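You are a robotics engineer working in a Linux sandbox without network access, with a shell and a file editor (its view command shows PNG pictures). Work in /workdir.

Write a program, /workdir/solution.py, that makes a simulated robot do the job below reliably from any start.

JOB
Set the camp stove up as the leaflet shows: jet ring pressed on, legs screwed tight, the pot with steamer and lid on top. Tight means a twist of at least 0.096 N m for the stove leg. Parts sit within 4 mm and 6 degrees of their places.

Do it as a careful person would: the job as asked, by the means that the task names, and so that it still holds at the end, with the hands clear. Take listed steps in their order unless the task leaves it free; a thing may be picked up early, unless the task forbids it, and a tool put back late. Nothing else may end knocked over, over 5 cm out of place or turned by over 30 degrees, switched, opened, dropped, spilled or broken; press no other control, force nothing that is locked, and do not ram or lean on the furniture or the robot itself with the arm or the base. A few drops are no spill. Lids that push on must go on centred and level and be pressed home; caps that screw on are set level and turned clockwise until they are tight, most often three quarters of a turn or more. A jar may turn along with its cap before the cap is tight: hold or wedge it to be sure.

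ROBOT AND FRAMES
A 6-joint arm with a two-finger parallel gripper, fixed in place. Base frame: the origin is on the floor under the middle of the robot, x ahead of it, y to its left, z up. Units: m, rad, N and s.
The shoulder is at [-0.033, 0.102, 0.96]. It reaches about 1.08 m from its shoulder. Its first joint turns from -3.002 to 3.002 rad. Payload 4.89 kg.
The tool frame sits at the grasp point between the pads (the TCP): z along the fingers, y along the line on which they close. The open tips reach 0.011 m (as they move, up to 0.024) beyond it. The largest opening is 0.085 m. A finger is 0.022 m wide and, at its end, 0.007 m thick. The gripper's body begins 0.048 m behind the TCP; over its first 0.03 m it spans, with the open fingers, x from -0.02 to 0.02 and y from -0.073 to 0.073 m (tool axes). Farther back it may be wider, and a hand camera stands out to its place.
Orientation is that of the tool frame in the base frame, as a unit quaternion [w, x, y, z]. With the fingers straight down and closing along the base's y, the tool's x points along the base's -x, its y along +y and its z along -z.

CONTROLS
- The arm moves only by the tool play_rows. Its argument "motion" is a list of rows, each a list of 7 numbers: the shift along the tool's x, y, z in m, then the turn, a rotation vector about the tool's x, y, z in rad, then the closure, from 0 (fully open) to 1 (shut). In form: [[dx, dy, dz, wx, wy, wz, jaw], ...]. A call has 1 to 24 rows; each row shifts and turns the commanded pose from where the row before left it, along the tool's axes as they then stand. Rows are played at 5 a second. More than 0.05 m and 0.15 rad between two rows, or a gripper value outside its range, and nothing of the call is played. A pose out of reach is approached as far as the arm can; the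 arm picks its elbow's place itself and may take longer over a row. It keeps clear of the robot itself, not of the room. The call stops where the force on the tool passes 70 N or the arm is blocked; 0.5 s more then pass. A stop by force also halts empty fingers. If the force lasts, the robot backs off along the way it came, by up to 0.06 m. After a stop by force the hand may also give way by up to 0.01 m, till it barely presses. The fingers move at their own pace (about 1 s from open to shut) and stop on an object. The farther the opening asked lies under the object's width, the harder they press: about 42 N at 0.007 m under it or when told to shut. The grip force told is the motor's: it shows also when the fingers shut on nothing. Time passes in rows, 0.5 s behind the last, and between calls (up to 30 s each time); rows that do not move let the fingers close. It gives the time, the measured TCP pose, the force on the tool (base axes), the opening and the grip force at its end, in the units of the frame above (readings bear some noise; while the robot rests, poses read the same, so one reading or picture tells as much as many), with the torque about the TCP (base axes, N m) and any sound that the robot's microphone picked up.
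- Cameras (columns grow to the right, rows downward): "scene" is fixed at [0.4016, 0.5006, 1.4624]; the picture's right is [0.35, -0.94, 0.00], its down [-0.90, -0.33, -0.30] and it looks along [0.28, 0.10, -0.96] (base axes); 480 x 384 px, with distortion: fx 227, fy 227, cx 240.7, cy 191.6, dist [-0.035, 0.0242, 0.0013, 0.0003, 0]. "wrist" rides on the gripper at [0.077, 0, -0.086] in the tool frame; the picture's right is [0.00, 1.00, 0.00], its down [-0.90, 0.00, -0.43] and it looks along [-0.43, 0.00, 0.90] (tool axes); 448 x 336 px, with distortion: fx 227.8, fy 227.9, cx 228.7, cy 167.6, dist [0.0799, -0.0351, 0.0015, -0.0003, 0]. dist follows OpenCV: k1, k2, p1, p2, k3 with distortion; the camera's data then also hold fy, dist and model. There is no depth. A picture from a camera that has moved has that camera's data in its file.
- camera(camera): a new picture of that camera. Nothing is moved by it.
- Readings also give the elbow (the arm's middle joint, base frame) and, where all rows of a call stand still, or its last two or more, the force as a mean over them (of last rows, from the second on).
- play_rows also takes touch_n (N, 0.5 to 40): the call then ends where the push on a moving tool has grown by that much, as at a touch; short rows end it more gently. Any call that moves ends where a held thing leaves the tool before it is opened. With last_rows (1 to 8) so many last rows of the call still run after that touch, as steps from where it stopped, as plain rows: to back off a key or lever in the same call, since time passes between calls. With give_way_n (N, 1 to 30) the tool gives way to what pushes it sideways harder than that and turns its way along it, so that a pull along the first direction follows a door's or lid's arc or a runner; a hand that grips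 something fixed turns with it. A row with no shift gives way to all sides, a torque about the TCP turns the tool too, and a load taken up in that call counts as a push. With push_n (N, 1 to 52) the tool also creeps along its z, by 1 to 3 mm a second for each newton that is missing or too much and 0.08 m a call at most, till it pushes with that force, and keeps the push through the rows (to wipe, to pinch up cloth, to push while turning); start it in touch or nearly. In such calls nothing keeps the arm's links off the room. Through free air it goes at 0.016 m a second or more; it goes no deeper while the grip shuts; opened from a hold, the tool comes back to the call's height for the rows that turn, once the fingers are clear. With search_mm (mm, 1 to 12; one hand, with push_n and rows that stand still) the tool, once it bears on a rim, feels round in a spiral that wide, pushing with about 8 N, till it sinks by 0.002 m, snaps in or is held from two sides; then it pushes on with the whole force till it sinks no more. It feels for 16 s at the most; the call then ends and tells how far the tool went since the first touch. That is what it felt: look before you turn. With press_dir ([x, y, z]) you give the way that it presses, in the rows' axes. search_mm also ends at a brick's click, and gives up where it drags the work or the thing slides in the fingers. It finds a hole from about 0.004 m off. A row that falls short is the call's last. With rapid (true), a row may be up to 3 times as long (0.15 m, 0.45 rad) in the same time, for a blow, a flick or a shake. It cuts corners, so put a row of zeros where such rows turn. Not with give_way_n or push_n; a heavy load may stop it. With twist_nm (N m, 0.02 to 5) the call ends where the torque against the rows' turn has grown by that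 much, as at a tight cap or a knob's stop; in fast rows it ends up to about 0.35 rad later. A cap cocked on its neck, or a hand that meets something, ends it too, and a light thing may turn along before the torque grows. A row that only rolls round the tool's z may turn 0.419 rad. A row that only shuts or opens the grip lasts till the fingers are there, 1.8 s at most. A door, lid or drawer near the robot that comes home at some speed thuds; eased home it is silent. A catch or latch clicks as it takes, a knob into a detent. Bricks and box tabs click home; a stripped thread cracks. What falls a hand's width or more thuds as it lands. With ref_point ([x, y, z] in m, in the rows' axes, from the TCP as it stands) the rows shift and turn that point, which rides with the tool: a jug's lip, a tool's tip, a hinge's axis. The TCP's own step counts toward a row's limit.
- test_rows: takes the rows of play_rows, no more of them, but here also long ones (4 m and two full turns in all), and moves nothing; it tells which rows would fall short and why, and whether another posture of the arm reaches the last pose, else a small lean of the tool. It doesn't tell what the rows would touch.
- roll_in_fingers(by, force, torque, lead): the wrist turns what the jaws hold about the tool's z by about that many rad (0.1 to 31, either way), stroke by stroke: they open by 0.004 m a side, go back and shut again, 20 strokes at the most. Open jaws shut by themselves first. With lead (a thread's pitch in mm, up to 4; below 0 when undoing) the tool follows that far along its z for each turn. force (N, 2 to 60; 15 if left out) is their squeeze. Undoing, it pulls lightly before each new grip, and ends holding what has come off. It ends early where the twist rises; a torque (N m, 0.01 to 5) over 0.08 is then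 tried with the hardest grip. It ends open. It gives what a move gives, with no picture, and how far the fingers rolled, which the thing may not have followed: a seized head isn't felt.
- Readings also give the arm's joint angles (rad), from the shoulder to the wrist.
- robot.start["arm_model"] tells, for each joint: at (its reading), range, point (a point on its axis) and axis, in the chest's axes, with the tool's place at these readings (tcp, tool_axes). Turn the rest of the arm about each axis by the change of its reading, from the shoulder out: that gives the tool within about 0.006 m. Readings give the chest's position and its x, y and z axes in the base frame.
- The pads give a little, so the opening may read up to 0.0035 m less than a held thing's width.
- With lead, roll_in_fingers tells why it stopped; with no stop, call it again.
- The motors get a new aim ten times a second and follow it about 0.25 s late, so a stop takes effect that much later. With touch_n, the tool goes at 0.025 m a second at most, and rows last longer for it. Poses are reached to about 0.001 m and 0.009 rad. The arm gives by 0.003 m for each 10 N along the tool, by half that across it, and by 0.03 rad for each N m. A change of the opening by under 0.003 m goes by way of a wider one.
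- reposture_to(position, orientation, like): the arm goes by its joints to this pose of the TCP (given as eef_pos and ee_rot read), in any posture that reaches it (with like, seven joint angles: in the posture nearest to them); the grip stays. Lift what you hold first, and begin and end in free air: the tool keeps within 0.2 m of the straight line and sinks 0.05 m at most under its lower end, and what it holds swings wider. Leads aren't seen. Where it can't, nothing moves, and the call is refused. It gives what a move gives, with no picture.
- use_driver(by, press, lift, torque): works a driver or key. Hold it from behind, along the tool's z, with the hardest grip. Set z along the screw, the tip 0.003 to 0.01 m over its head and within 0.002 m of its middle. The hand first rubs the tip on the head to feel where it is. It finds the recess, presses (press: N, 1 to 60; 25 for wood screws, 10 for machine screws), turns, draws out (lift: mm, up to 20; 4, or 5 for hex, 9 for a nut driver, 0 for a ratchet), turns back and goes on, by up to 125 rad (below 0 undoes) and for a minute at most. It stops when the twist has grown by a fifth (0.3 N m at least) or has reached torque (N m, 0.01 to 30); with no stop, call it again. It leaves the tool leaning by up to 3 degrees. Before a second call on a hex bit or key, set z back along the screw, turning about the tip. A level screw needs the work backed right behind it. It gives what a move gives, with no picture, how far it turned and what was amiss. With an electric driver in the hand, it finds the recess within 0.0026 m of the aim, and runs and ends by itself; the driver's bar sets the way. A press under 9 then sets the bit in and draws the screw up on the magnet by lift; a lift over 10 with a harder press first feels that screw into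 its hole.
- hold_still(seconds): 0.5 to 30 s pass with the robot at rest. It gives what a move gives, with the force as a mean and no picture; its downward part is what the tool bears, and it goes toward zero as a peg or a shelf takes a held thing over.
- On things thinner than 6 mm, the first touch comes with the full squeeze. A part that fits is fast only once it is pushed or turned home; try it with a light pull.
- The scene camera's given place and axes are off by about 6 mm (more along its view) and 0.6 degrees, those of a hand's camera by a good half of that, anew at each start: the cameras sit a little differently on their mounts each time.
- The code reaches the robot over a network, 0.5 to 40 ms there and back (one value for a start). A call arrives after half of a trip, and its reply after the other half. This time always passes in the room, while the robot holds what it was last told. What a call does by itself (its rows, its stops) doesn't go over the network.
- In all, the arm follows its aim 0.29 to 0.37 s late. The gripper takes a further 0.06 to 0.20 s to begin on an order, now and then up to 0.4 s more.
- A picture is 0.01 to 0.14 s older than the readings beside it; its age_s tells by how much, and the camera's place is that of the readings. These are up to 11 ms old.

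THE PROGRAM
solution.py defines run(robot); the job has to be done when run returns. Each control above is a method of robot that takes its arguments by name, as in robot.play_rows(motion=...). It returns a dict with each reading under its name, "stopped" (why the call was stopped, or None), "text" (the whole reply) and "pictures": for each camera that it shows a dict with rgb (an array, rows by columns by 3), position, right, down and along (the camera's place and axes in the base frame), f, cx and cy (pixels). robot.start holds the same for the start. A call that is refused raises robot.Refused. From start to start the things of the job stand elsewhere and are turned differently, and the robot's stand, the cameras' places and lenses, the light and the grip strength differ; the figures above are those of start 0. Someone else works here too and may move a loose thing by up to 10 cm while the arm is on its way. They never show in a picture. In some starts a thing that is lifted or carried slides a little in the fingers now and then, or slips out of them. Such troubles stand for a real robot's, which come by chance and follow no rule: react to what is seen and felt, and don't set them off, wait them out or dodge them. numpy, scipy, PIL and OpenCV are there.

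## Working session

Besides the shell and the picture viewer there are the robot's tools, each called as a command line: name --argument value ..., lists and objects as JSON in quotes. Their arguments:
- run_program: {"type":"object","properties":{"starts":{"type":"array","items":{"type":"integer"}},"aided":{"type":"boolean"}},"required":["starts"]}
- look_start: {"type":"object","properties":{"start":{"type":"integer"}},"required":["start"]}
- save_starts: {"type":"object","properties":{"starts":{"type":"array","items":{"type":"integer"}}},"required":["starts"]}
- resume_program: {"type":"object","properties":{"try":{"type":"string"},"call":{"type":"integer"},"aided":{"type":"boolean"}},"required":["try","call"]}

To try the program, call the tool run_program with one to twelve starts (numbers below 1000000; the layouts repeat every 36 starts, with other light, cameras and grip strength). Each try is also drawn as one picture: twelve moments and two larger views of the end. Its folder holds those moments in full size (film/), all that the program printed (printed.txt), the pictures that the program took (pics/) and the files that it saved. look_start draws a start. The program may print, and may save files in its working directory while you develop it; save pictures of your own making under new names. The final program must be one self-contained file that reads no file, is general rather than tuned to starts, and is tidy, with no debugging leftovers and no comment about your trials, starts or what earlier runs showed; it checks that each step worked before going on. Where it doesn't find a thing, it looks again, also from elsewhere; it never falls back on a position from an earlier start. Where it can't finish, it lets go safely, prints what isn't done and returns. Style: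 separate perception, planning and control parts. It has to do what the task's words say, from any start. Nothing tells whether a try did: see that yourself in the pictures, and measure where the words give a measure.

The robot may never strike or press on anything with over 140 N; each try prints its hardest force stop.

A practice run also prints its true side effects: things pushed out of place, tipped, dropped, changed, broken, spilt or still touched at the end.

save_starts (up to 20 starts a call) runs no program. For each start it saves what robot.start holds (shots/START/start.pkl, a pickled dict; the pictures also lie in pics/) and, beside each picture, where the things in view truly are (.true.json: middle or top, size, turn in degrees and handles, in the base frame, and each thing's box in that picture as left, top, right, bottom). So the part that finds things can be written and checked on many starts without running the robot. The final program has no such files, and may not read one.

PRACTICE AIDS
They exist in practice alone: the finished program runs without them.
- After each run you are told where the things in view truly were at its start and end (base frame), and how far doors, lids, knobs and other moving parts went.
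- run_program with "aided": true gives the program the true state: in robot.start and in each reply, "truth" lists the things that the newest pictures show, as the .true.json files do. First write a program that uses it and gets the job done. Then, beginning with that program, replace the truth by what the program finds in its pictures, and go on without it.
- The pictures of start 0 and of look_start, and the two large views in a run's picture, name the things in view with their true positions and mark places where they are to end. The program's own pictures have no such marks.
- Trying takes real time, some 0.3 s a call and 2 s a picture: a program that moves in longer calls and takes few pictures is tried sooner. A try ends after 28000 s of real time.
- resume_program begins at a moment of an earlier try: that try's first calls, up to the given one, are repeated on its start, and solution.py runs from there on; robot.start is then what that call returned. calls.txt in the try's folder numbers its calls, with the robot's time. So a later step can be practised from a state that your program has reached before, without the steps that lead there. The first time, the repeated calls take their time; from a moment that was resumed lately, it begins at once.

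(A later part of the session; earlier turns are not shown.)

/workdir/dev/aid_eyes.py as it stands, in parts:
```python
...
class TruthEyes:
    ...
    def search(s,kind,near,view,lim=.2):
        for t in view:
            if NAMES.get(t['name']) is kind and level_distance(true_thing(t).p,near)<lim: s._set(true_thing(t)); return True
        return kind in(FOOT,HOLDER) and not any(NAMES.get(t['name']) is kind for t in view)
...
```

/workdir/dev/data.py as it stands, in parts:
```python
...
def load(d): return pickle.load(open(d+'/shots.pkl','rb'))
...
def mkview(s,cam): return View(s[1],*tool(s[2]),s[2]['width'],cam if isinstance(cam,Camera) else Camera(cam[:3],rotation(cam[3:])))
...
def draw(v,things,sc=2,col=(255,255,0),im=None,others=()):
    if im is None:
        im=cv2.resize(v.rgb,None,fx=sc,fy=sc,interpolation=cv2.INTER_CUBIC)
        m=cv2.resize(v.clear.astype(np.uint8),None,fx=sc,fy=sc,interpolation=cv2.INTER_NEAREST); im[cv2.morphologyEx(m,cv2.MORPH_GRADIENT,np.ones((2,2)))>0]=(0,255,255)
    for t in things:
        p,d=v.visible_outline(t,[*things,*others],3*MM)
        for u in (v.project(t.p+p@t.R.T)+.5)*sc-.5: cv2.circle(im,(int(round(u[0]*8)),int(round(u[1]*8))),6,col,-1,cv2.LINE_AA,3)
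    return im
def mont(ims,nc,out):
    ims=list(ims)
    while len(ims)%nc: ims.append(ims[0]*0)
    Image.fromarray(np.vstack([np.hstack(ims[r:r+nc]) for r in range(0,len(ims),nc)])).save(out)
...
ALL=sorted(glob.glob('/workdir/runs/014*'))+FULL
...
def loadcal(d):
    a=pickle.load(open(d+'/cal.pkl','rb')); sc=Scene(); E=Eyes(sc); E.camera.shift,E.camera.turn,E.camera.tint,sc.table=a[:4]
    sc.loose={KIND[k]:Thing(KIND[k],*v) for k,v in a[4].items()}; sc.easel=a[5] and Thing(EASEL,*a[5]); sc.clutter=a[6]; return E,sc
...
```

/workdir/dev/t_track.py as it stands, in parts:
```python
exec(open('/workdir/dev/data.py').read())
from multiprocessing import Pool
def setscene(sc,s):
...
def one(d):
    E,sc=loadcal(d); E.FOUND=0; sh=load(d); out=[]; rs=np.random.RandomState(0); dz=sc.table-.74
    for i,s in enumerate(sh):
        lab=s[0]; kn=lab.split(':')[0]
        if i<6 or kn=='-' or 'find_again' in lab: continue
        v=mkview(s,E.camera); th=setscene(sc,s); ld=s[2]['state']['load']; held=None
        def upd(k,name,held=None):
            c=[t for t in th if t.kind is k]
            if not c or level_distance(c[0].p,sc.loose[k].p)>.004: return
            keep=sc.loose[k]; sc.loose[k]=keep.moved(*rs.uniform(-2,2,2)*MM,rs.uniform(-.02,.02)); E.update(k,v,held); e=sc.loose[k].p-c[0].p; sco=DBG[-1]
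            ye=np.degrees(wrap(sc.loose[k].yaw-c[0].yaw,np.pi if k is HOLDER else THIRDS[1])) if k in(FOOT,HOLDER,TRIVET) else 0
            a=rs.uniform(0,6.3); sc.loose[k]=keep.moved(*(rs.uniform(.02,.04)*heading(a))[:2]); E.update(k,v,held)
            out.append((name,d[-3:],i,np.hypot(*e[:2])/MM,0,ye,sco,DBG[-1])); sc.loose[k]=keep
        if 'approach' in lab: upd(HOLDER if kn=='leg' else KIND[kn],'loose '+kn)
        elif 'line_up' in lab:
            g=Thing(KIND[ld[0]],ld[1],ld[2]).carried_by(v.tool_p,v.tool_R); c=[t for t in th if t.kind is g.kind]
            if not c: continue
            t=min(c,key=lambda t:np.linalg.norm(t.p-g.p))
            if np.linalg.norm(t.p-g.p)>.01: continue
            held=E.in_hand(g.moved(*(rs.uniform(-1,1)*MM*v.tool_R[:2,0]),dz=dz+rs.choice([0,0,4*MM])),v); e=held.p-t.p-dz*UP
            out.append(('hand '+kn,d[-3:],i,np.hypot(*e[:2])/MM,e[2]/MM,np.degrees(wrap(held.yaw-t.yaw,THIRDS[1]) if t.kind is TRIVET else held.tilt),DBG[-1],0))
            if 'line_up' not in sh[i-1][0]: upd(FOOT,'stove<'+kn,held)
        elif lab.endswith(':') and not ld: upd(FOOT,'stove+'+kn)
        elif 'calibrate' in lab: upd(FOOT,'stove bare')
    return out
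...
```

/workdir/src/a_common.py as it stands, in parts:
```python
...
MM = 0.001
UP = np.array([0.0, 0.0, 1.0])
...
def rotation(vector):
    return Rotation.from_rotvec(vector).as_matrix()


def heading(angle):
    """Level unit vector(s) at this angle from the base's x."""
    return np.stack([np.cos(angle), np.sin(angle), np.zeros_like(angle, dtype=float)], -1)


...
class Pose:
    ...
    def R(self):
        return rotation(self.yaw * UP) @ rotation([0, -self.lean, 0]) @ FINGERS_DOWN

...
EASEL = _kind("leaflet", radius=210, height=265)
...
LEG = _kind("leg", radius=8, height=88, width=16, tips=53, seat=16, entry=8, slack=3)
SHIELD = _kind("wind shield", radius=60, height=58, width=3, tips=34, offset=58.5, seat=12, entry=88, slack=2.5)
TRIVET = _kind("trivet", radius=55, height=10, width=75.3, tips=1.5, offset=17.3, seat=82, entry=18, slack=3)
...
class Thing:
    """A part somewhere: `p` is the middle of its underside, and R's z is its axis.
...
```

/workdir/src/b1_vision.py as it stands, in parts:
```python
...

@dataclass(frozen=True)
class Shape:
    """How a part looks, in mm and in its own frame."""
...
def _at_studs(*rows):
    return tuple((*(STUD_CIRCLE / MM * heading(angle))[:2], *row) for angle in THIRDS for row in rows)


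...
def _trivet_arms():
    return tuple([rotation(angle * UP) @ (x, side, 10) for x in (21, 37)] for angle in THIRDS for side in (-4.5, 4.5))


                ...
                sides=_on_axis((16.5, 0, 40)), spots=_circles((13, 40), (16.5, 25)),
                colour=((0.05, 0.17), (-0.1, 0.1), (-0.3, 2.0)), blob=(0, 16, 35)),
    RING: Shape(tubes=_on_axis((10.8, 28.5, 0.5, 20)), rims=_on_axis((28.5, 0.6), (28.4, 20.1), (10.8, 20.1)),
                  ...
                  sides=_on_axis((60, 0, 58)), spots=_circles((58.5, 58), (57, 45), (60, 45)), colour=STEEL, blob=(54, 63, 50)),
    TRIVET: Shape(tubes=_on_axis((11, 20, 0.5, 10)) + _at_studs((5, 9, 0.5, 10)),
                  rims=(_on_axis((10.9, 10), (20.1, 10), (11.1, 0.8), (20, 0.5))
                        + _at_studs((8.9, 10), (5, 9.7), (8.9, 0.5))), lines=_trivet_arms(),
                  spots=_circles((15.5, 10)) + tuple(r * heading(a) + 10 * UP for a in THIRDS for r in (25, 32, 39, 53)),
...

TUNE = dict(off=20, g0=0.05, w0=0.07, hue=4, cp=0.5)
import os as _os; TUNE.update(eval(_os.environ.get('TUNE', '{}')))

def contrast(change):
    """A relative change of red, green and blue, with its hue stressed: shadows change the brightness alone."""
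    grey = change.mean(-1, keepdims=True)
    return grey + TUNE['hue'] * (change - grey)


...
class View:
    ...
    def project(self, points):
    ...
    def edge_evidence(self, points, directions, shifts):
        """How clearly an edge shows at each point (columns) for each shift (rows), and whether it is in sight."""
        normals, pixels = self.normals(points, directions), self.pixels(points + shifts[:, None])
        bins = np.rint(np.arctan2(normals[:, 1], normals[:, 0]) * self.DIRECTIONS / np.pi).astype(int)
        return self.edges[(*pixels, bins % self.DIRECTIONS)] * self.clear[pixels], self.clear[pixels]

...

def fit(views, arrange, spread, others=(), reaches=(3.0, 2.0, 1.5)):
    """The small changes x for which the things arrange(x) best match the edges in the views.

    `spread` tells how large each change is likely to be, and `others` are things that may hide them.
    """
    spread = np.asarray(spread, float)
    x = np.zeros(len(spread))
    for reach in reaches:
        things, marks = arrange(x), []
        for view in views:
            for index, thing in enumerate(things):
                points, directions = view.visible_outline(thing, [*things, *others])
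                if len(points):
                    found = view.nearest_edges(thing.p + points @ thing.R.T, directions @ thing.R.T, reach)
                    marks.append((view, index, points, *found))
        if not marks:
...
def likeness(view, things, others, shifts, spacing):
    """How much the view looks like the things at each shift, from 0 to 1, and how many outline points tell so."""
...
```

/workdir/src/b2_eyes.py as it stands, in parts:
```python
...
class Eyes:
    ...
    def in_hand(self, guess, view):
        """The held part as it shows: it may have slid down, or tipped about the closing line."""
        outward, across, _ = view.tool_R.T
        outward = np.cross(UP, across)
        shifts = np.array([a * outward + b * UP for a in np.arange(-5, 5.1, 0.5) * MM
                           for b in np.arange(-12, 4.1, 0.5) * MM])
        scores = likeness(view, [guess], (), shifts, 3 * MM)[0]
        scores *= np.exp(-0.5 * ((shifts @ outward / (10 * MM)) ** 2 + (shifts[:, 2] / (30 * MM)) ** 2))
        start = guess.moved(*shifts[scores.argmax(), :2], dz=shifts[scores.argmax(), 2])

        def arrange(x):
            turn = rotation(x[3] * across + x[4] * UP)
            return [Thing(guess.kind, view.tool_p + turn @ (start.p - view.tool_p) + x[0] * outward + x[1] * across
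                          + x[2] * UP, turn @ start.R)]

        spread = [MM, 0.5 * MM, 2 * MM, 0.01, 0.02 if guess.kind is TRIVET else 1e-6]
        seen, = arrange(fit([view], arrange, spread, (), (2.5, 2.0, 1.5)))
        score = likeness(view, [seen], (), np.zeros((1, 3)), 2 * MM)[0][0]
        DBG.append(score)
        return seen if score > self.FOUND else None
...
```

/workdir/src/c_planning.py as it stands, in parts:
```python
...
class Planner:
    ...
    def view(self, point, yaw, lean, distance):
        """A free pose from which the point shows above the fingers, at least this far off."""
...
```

View /workdir/v/a.png

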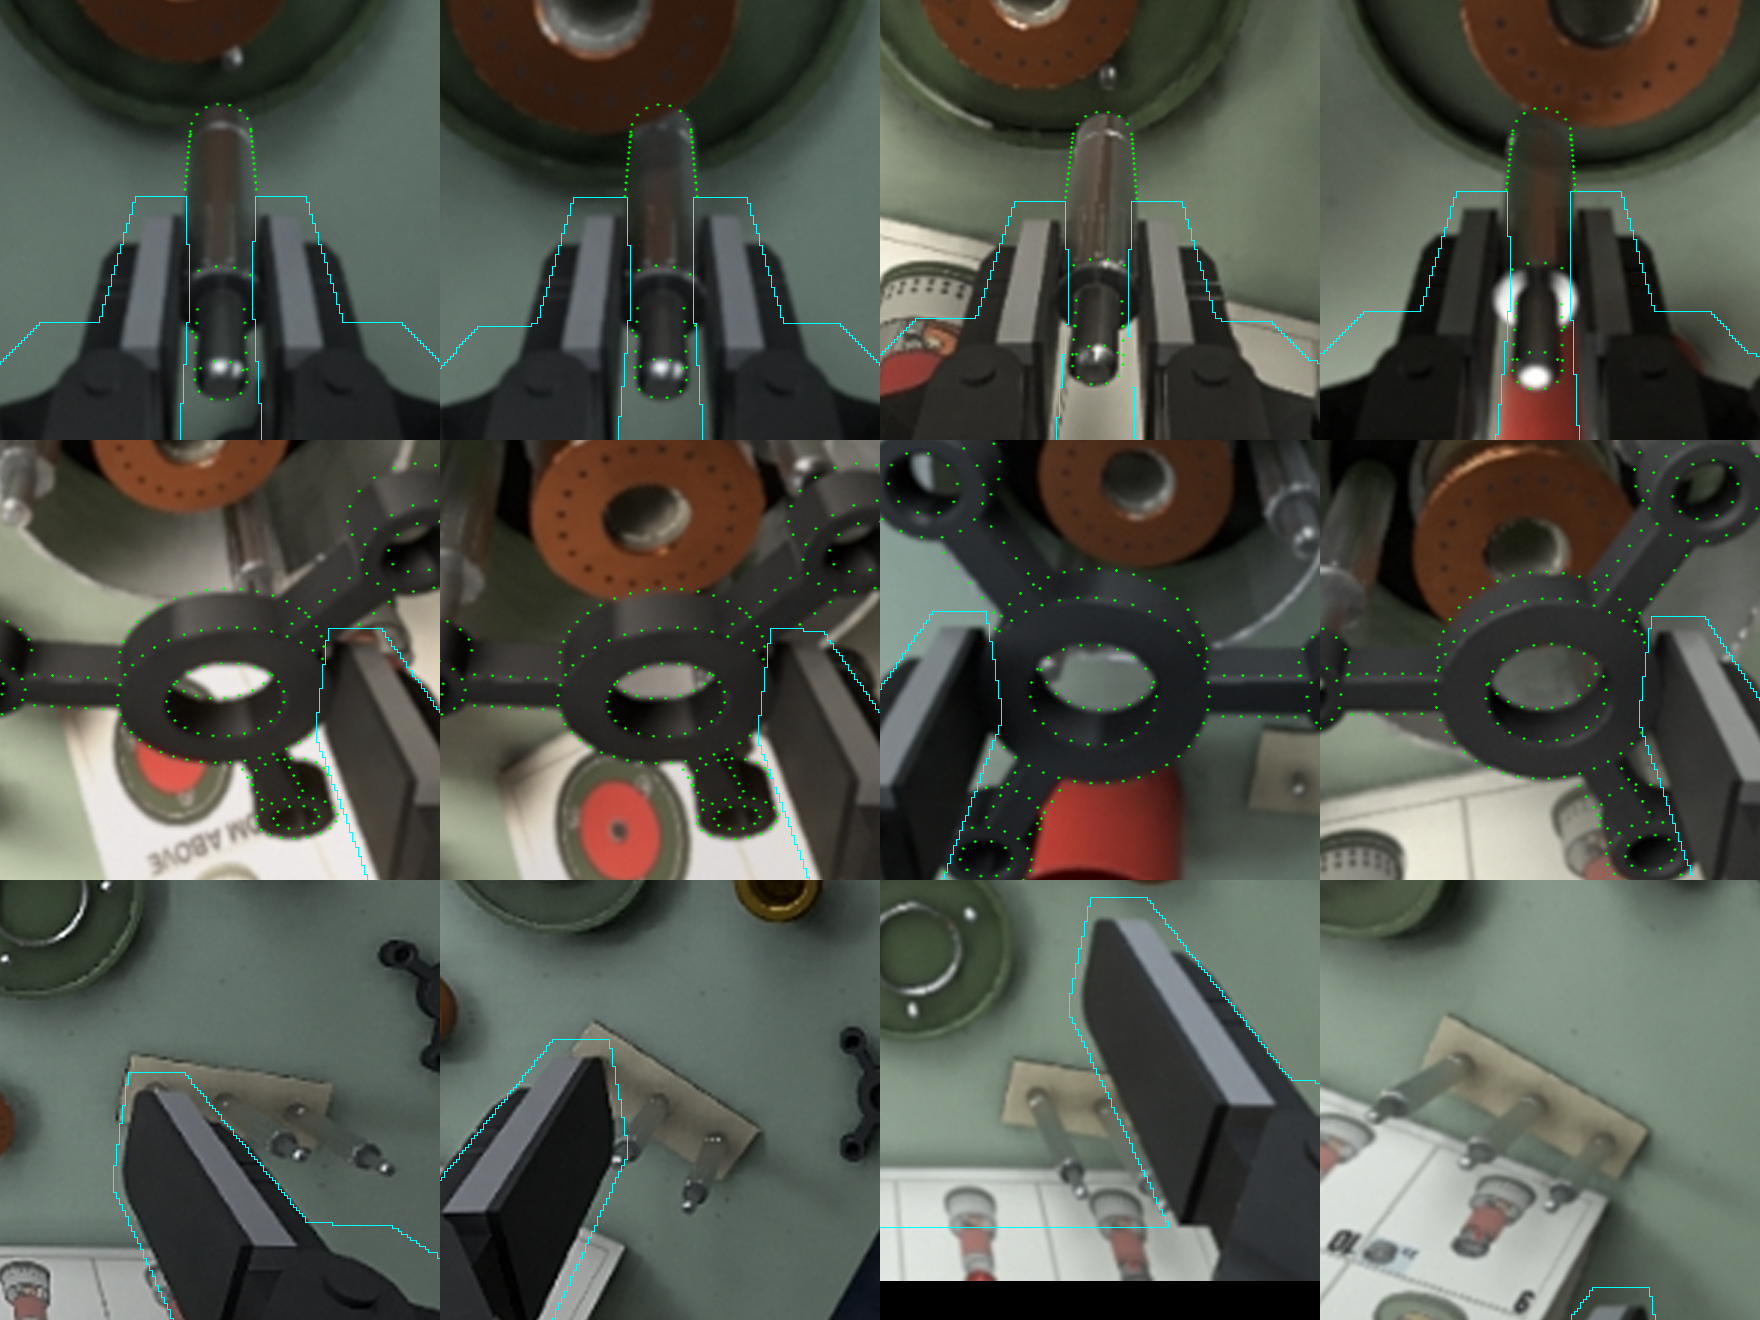

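```bash
cd /workdir; python3 - <<'P'
s=open('src/b1_vision.py').read()
s=s.replace('''    return tuple([rotation(angle * UP) @ (x, side, 10) for x in (21, 37)] for angle in THIRDS for side in (-4.5, 4.5))
''','''    """The edges of the trivet's arms, and posts that stand in for their bulk."""
    edges = tuple([rotation(angle * UP) @ (x, side, z) for x in (21, 37)]
                  for angle in THIRDS for side in (-TUNE['aw'], TUNE['aw']) for z in (TUNE['a0'], TUNE['a1']))
    posts = tuple((*(x * heading(angle))[:2], 0, TUNE['aw'], TUNE['a0'], TUNE['a1']) for angle in THIRDS for x in (21, 25, 29, 33, 37))
    return edges, posts


ARM_EDGES, ARM_POSTS = _trivet_arms()
''').replace("lines=_trivet_arms(),","lines=ARM_EDGES,").replace("_at_studs((5, 9, 0.5, 10)),","_at_studs((5, 9, 0.5, 10)) + ARM_POSTS,")
t=s[s.index("TUNE = dict"):s.index("def contrast")]
s=s.replace(t,"").replace("@dataclass(frozen=True)\nclass Shape",t.replace("cp=0.5","cp=0.5, aw=4, a0=0.5, a1=10")+"@dataclass(frozen=True)\nclass Shape")
s=s.replace("colour=((0.05, 0.17), (-0.1, 0.1), (-0.3, 2.0))","colour=((0.04, 0.18), (-0.12, 0.11), (-0.8, 2.0))")
s=s.replace("def fit(views, arrange, spread, others=(), reaches=(3.0, 2.0, 1.5)):","def fit(views, arrange, spread, others=(), reaches=(3.0, 2.0, 1.5), start=None):").replace("    x = np.zeros(len(spread))\n","    x = np.zeros(len(spread)) if start is None else np.asarray(start, float)\n")
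open('src/b1_vision.py','w').write(s)
s=open('src/b2_eyes.py').read()
a=s.index("        outward, across, _ = view.tool_R.T"); b=s.index("        score = likeness(view, [seen]")
s=s[:a]+'''        across = view.tool_R[:, 1]
        axes = np.array([np.cross(UP, across), across, UP])

        def arrange(x):
            turn = rotation(x[3] * across + x[4] * UP)
            return [Thing(guess.kind, view.tool_p + turn @ (guess.p - view.tool_p) + x[:3] @ axes, turn @ guess.R)]

        loose = TUNE.get('lx', 0.3) * MM if guess.kind is LEG else TUNE.get('ox', 0.8) * MM
        spread = np.array([loose, 0.5 * MM, 4 * MM, 0.01 * loose / MM, 0.01 if guess.kind is TRIVET else 1e-6])
        slides = np.array([(a, 0, b) for a in np.arange(-5, 5.1, 0.5) * loose for b in np.arange(-14, 4.1, 0.5) * MM])
        scores = likeness(view, [guess], (), slides @ axes, 3 * MM)[0]
        slide = slides[np.argmax(scores / (1 + 0.01 * ((slides / spread[:3]) ** 2).sum(1)))]
        seen, = arrange(fit([view], arrange, spread, (), (2.5, 2.0, 1.5), [*slide, 0, 0]))
'''+s[b:]
open('src/b2_eyes.py','w').write(s)
s=open('dev/t_track.py').read()
s=s.replace("        if i<6 or kn=='-' or 'find_again' in lab: continue\n","        if i<6 or kn=='-' or 'find_again' in lab or not re.search(sys.argv[1] if len(sys.argv)>1 else '',lab): continue\n").replace("from multiprocessing","import re\nfrom multiprocessing")
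s=s.replace("            if 'line_up' not in sh[i-1][0]: upd","            if 'line_up' not in sh[i-1][0] and len(sys.argv)<3: upd").replace("rs.uniform(-1,1)*MM*v.tool_R","rs.uniform(-.6,.6)*MM*v.tool_R")
open('dev/t_track.py','w').write(s)
P
python3 dev/t_track.py line_up h; for t in "dict(aw=3.5)" "dict(aw=4,a0=1,a1=9)" "dict(aw=4,a0=0.5,a1=8)" "dict(aw=4.5)"; do TUNE=$t python3 dev/t_track.py 'trivet:.*line_up' h; done
```

```text
hand burner        n 24 xy 0.6/1.2 z -0.2/1.3 ang 0.2/0.5 score 0.54/0.46 false 0.00  worst t85#11
hand jet ring      n 24 xy 0.5/1.1 z -0.1/1.1 ang 0.3/0.6 score 0.53/0.46 false 0.00  worst t75#21
hand leg           n 72 xy 0.7/1.7 z +0.0/3.2 ang 0.2/0.5 score 0.39/0.19 false 0.00  worst 106#27
hand lid           n 22 xy 0.6/1.1 z +0.2/1.1 ang 0.3/0.5 score 0.62/0.54 false 0.00  worst t75#55
hand pot           n 24 xy 0.5/1.2 z +0.1/1.1 ang 0.2/0.4 score 0.59/0.56 false 0.00  worst t86#43
hand steamer       n 22 xy 0.6/1.1 z +0.2/1.0 ang 0.3/0.5 score 0.45/0.38 false 0.00  worst t97#48
hand trivet        n 24 xy 0.9/1.9 z -0.6/1.7 ang 0.6/5.2 score 0.38/0.19 false 0.00  worst t85#42
hand wick tube     n 24 xy 0.6/1.1 z +0.3/0.9 ang 0.2/0.4 score 0.52/0.47 false 0.00  worst t93#15
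hand wind shield   n 24 xy 0.6/1.2 z +0.5/1.9 ang 0.2/0.5 score 0.45/0.40 false 0.00  worst t86#35
hand trivet        n 24 xy 0.8/2.0 z -0.6/1.7 ang 0.6/5.2 score 0.39/0.19 false 0.00  worst t85#42
hand trivet        n 24 xy 0.8/2.1 z -0.6/1.7 ang 0.6/5.3 score 0.39/0.20 false 0.00  worst t85#42
hand trivet        n 24 xy 0.9/2.1 z -0.6/1.8 ang 0.6/5.3 score 0.36/0.20 false 0.00  worst t85#42
hand trivet        n 24 xy 0.9/2.1 z -0.7/1.8 ang 0.6/5.2 score 0.36/0.20 false 0.00  worst t85#42
```

```bash
cd /workdir; python3 - <<'P'
s=open('src/b2_eyes.py').read()
a=s.index("        loose = TUNE"); b=s.index("        score = likeness(view, [seen]")
s=s[:a]+'''        play = {LEG: 0.3, SHIELD: 1.5}.get(guess.kind, 0.8) * MM
        turns = np.arange(-0.2, 0.21, 0.025) if guess.kind is TRIVET else (0.0,)
        spread = np.array([play, 0.5 * MM, 4 * MM, 10 * play, 0.04 if guess.kind is TRIVET else 1e-6])
        slides = np.array([(a, 0, b) for a in np.arange(-5, 5.1, 0.5) * play for b in np.arange(-14, 4.1, 0.5) * MM])
        odds = 1 / (1 + 0.01 * ((slides / spread[:3]) ** 2).sum(1))
        scores = np.array([odds * likeness(view, arrange(np.array([0, 0, 0, 0, turn])), (), slides @ axes, 3 * MM)[0]
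                           for turn in turns])
        turn, slide = np.unravel_index(scores.argmax(), scores.shape)
        seen, = arrange(fit([view], arrange, spread, (), (2.5, 2.0, 1.5), [*slides[slide], 0, turns[turn]]))
'''+s[b:]
open('src/b2_eyes.py','w').write(s)
P
TUNE="dict(aw=3.7)" python3 dev/t_track.py '(trivet|leg|shield):.*line_up' h; grep -E "trivet" runs/016_start85/log.txt | grep -E "PIC|close_on" | cut -c1-200; for t in "dict(hue=2.5)" "dict(hue=6,g0=.07,w0=.1)" "dict(g0=.025,w0=.04)"; do echo $t; TUNE=$t python3 dev/t_track.py | awk '{n++; split($0,a,"xy "); split(a[2],b,"[/ ]"); m+=b[1]; x+=b[2]} /hand (leg|trivet)|loose (leg|wick|trivet)|stove bare|stove\+trivet/{print} END{print m/n,x/n}'; done
```

```text
hand leg           n 72 xy 0.6/1.5 z +0.1/6.1 ang 0.2/0.5 score 0.39/0.18 false 0.00  worst 106#27
hand trivet        n 24 xy 1.1/2.0 z -0.8/1.6 ang 0.2/0.6 score 0.41/0.36 false 0.00  worst t85#43
hand wind shield   n 24 xy 0.6/1.2 z +0.5/1.9 ang 0.3/0.6 score 0.45/0.40 false 0.00  worst t86#35
218 PIC 41 trivet pick/approach [('e foot', [0.682, 0.596, 0.751], 0.74, 117.0, 0), ('trivet', [0.412, 0.776, 0.745], 0.74, 58.0, 0)]
219 577.3 trivet pick/close_on 1  [407.  779.4 796.8] q6 -0.016 F [-0.7, -0.6, -0.5] T 0.0 w 84.8  
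220 578.1 trivet pick/close_on 1  [407.2 779.4 771.1] q6 -0.016 F [1.1, -0.6, -0.2] T 0.02 w 85.2  
221 579.0 trivet pick/close_on 1  [405.9 778.7 768.9] q6 -0.014 F [1.1, 0.0, 1.3] T -0.02 w 85.2  
222 579.8 trivet pick/close_on 1  [407.7 779.4 769.6] q6 -0.016 F [0.0, -0.5, 0.6] T 0.01 w 85.2  
223 581.3 trivet pick/close_on 4 {'touch_n': 5} [407.1 778.5 756.4] q6 -0.016 F [-0.2, 0.2, 0.7] T 0.06 w 84.7  
224 583.1 trivet pick/close_on 1  [407.  778.4 756.5] q6 -0.016 F [0.0, 0.3, 0.4] T 0.01 w 73.9  
227 PIC 42 trivet insert/line_up [('e foot', [0.682, 0.596, 0.751], 0.74, 117.0, 0), ('trivet', [0.681, 0.606, 0.889], 0.884, -3.0, 0)]
231 PIC 43 trivet insert/line_up [('e foot', [0.682, 0.596, 0.751], 0.74, 117.0, 0), ('trivet', [0.682, 0.607, 0.85], 0.845, -2.0, 0)]
237 PIC 44 trivet  [('e foot', [0.682, 0.596, 0.751], 0.74, 117.0, 0), ('trivet', [0.682, 0.607, 0.827], 0.822, -3.0, 0)]
dict(hue=2.5)
hand leg           n 72 xy 0.6/1.3 z -0.1/4.9 ang 0.2/0.5 score 0.39/0.19 false 0.00  worst 106#32
hand trivet        n 24 xy 1.2/2.2 z -1.0/1.8 ang 0.2/0.6 score 0.40/0.35 false 0.00  worst t85#42
loose leg          n 36 xy 0.7/1.4 z +0.0/0.0 ang 0.2/0.5 score 0.41/0.31 false 0.30  worst t94#23
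loose trivet       n 12 xy 0.7/1.3 z +0.0/0.0 ang 0.2/0.6 score 0.35/0.28 false 0.15  worst t94#39
loose wick tube    n 12 xy 0.4/0.8 z +0.0/0.0 ang 0.0/0.0 score 0.54/0.24 false 0.07  worst t75#14
stove bare         n 48 xy 0.7/1.5 z +0.0/0.0 ang 0.5/1.2 score 0.44/0.40 false 0.23  worst 103#6
stove+trivet       n 12 xy 0.6/1.4 z +0.0/0.0 ang 0.5/1.0 score 0.35/0.33 false 0.21  worst t85#44
0.616216 1.17838
dict(hue=6,g0=.07,w0=.1)
hand leg           n 72 xy 0.6/1.2 z -0.2/1.7 ang 0.2/0.5 score 0.38/0.19 false 0.00  worst 106#32
hand trivet        n 24 xy 1.2/2.2 z -1.0/1.9 ang 0.2/0.6 score 0.39/0.33 false 0.00  worst t85#42
loose leg          n 36 xy 0.7/1.4 z +0.0/0.0 ang 0.2/0.5 score 0.41/0.34 false 0.28  worst t94#23
loose trivet       n 12 xy 0.7/1.2 z +0.0/0.0 ang 0.2/0.6 score 0.34/0.27 false 0.13  worst t94#39
loose wick tube    n 12 xy 0.4/0.8 z +0.0/0.0 ang 0.0/0.0 score 0.52/0.24 false 0.07  worst t75#14
stove bare         n 48 xy 0.7/1.4 z +0.0/0.0 ang 0.5/1.3 score 0.45/0.41 false 0.21  worst 103#6
stove+trivet       n 12 xy 0.6/1.4 z +0.0/0.0 ang 0.5/1.0 score 0.36/0.33 false 0.22  worst t85#44
0.621622 1.16486
dict(g0=.025,w0=.04)
hand leg           n 72 xy 0.6/1.3 z -0.2/1.6 ang 0.2/0.5 score 0.42/0.21 false 0.00  worst 106#32
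hand trivet        n 24 xy 1.2/2.2 z -1.0/1.9 ang 0.2/0.6 score 0.43/0.38 false 0.00  worst t85#42
loose leg          n 36 xy 0.7/1.4 z +0.0/0.0 ang 0.2/0.5 score 0.46/0.37 false 0.33  worst t94#23
loose trivet       n 12 xy 0.7/1.3 z +0.0/0.0 ang 0.2/0.6 score 0.38/0.31 false 0.16  worst t94#39
loose wick tube    n 12 xy 0.4/0.8 z +0.0/0.0 ang 0.0/0.0 score 0.58/0.27 false 0.09  worst t75#14
stove bare         n 48 xy 0.7/1.5 z +0.0/0.0 ang 0.5/1.2 score 0.49/0.44 false 0.25  worst 103#6
stove+trivet       n 12 xy 0.6/1.4 z +0.0/0.0 ang 0.5/1.0 score 0.39/0.36 false 0.24  worst t85#44
0.616216 1.16486
```

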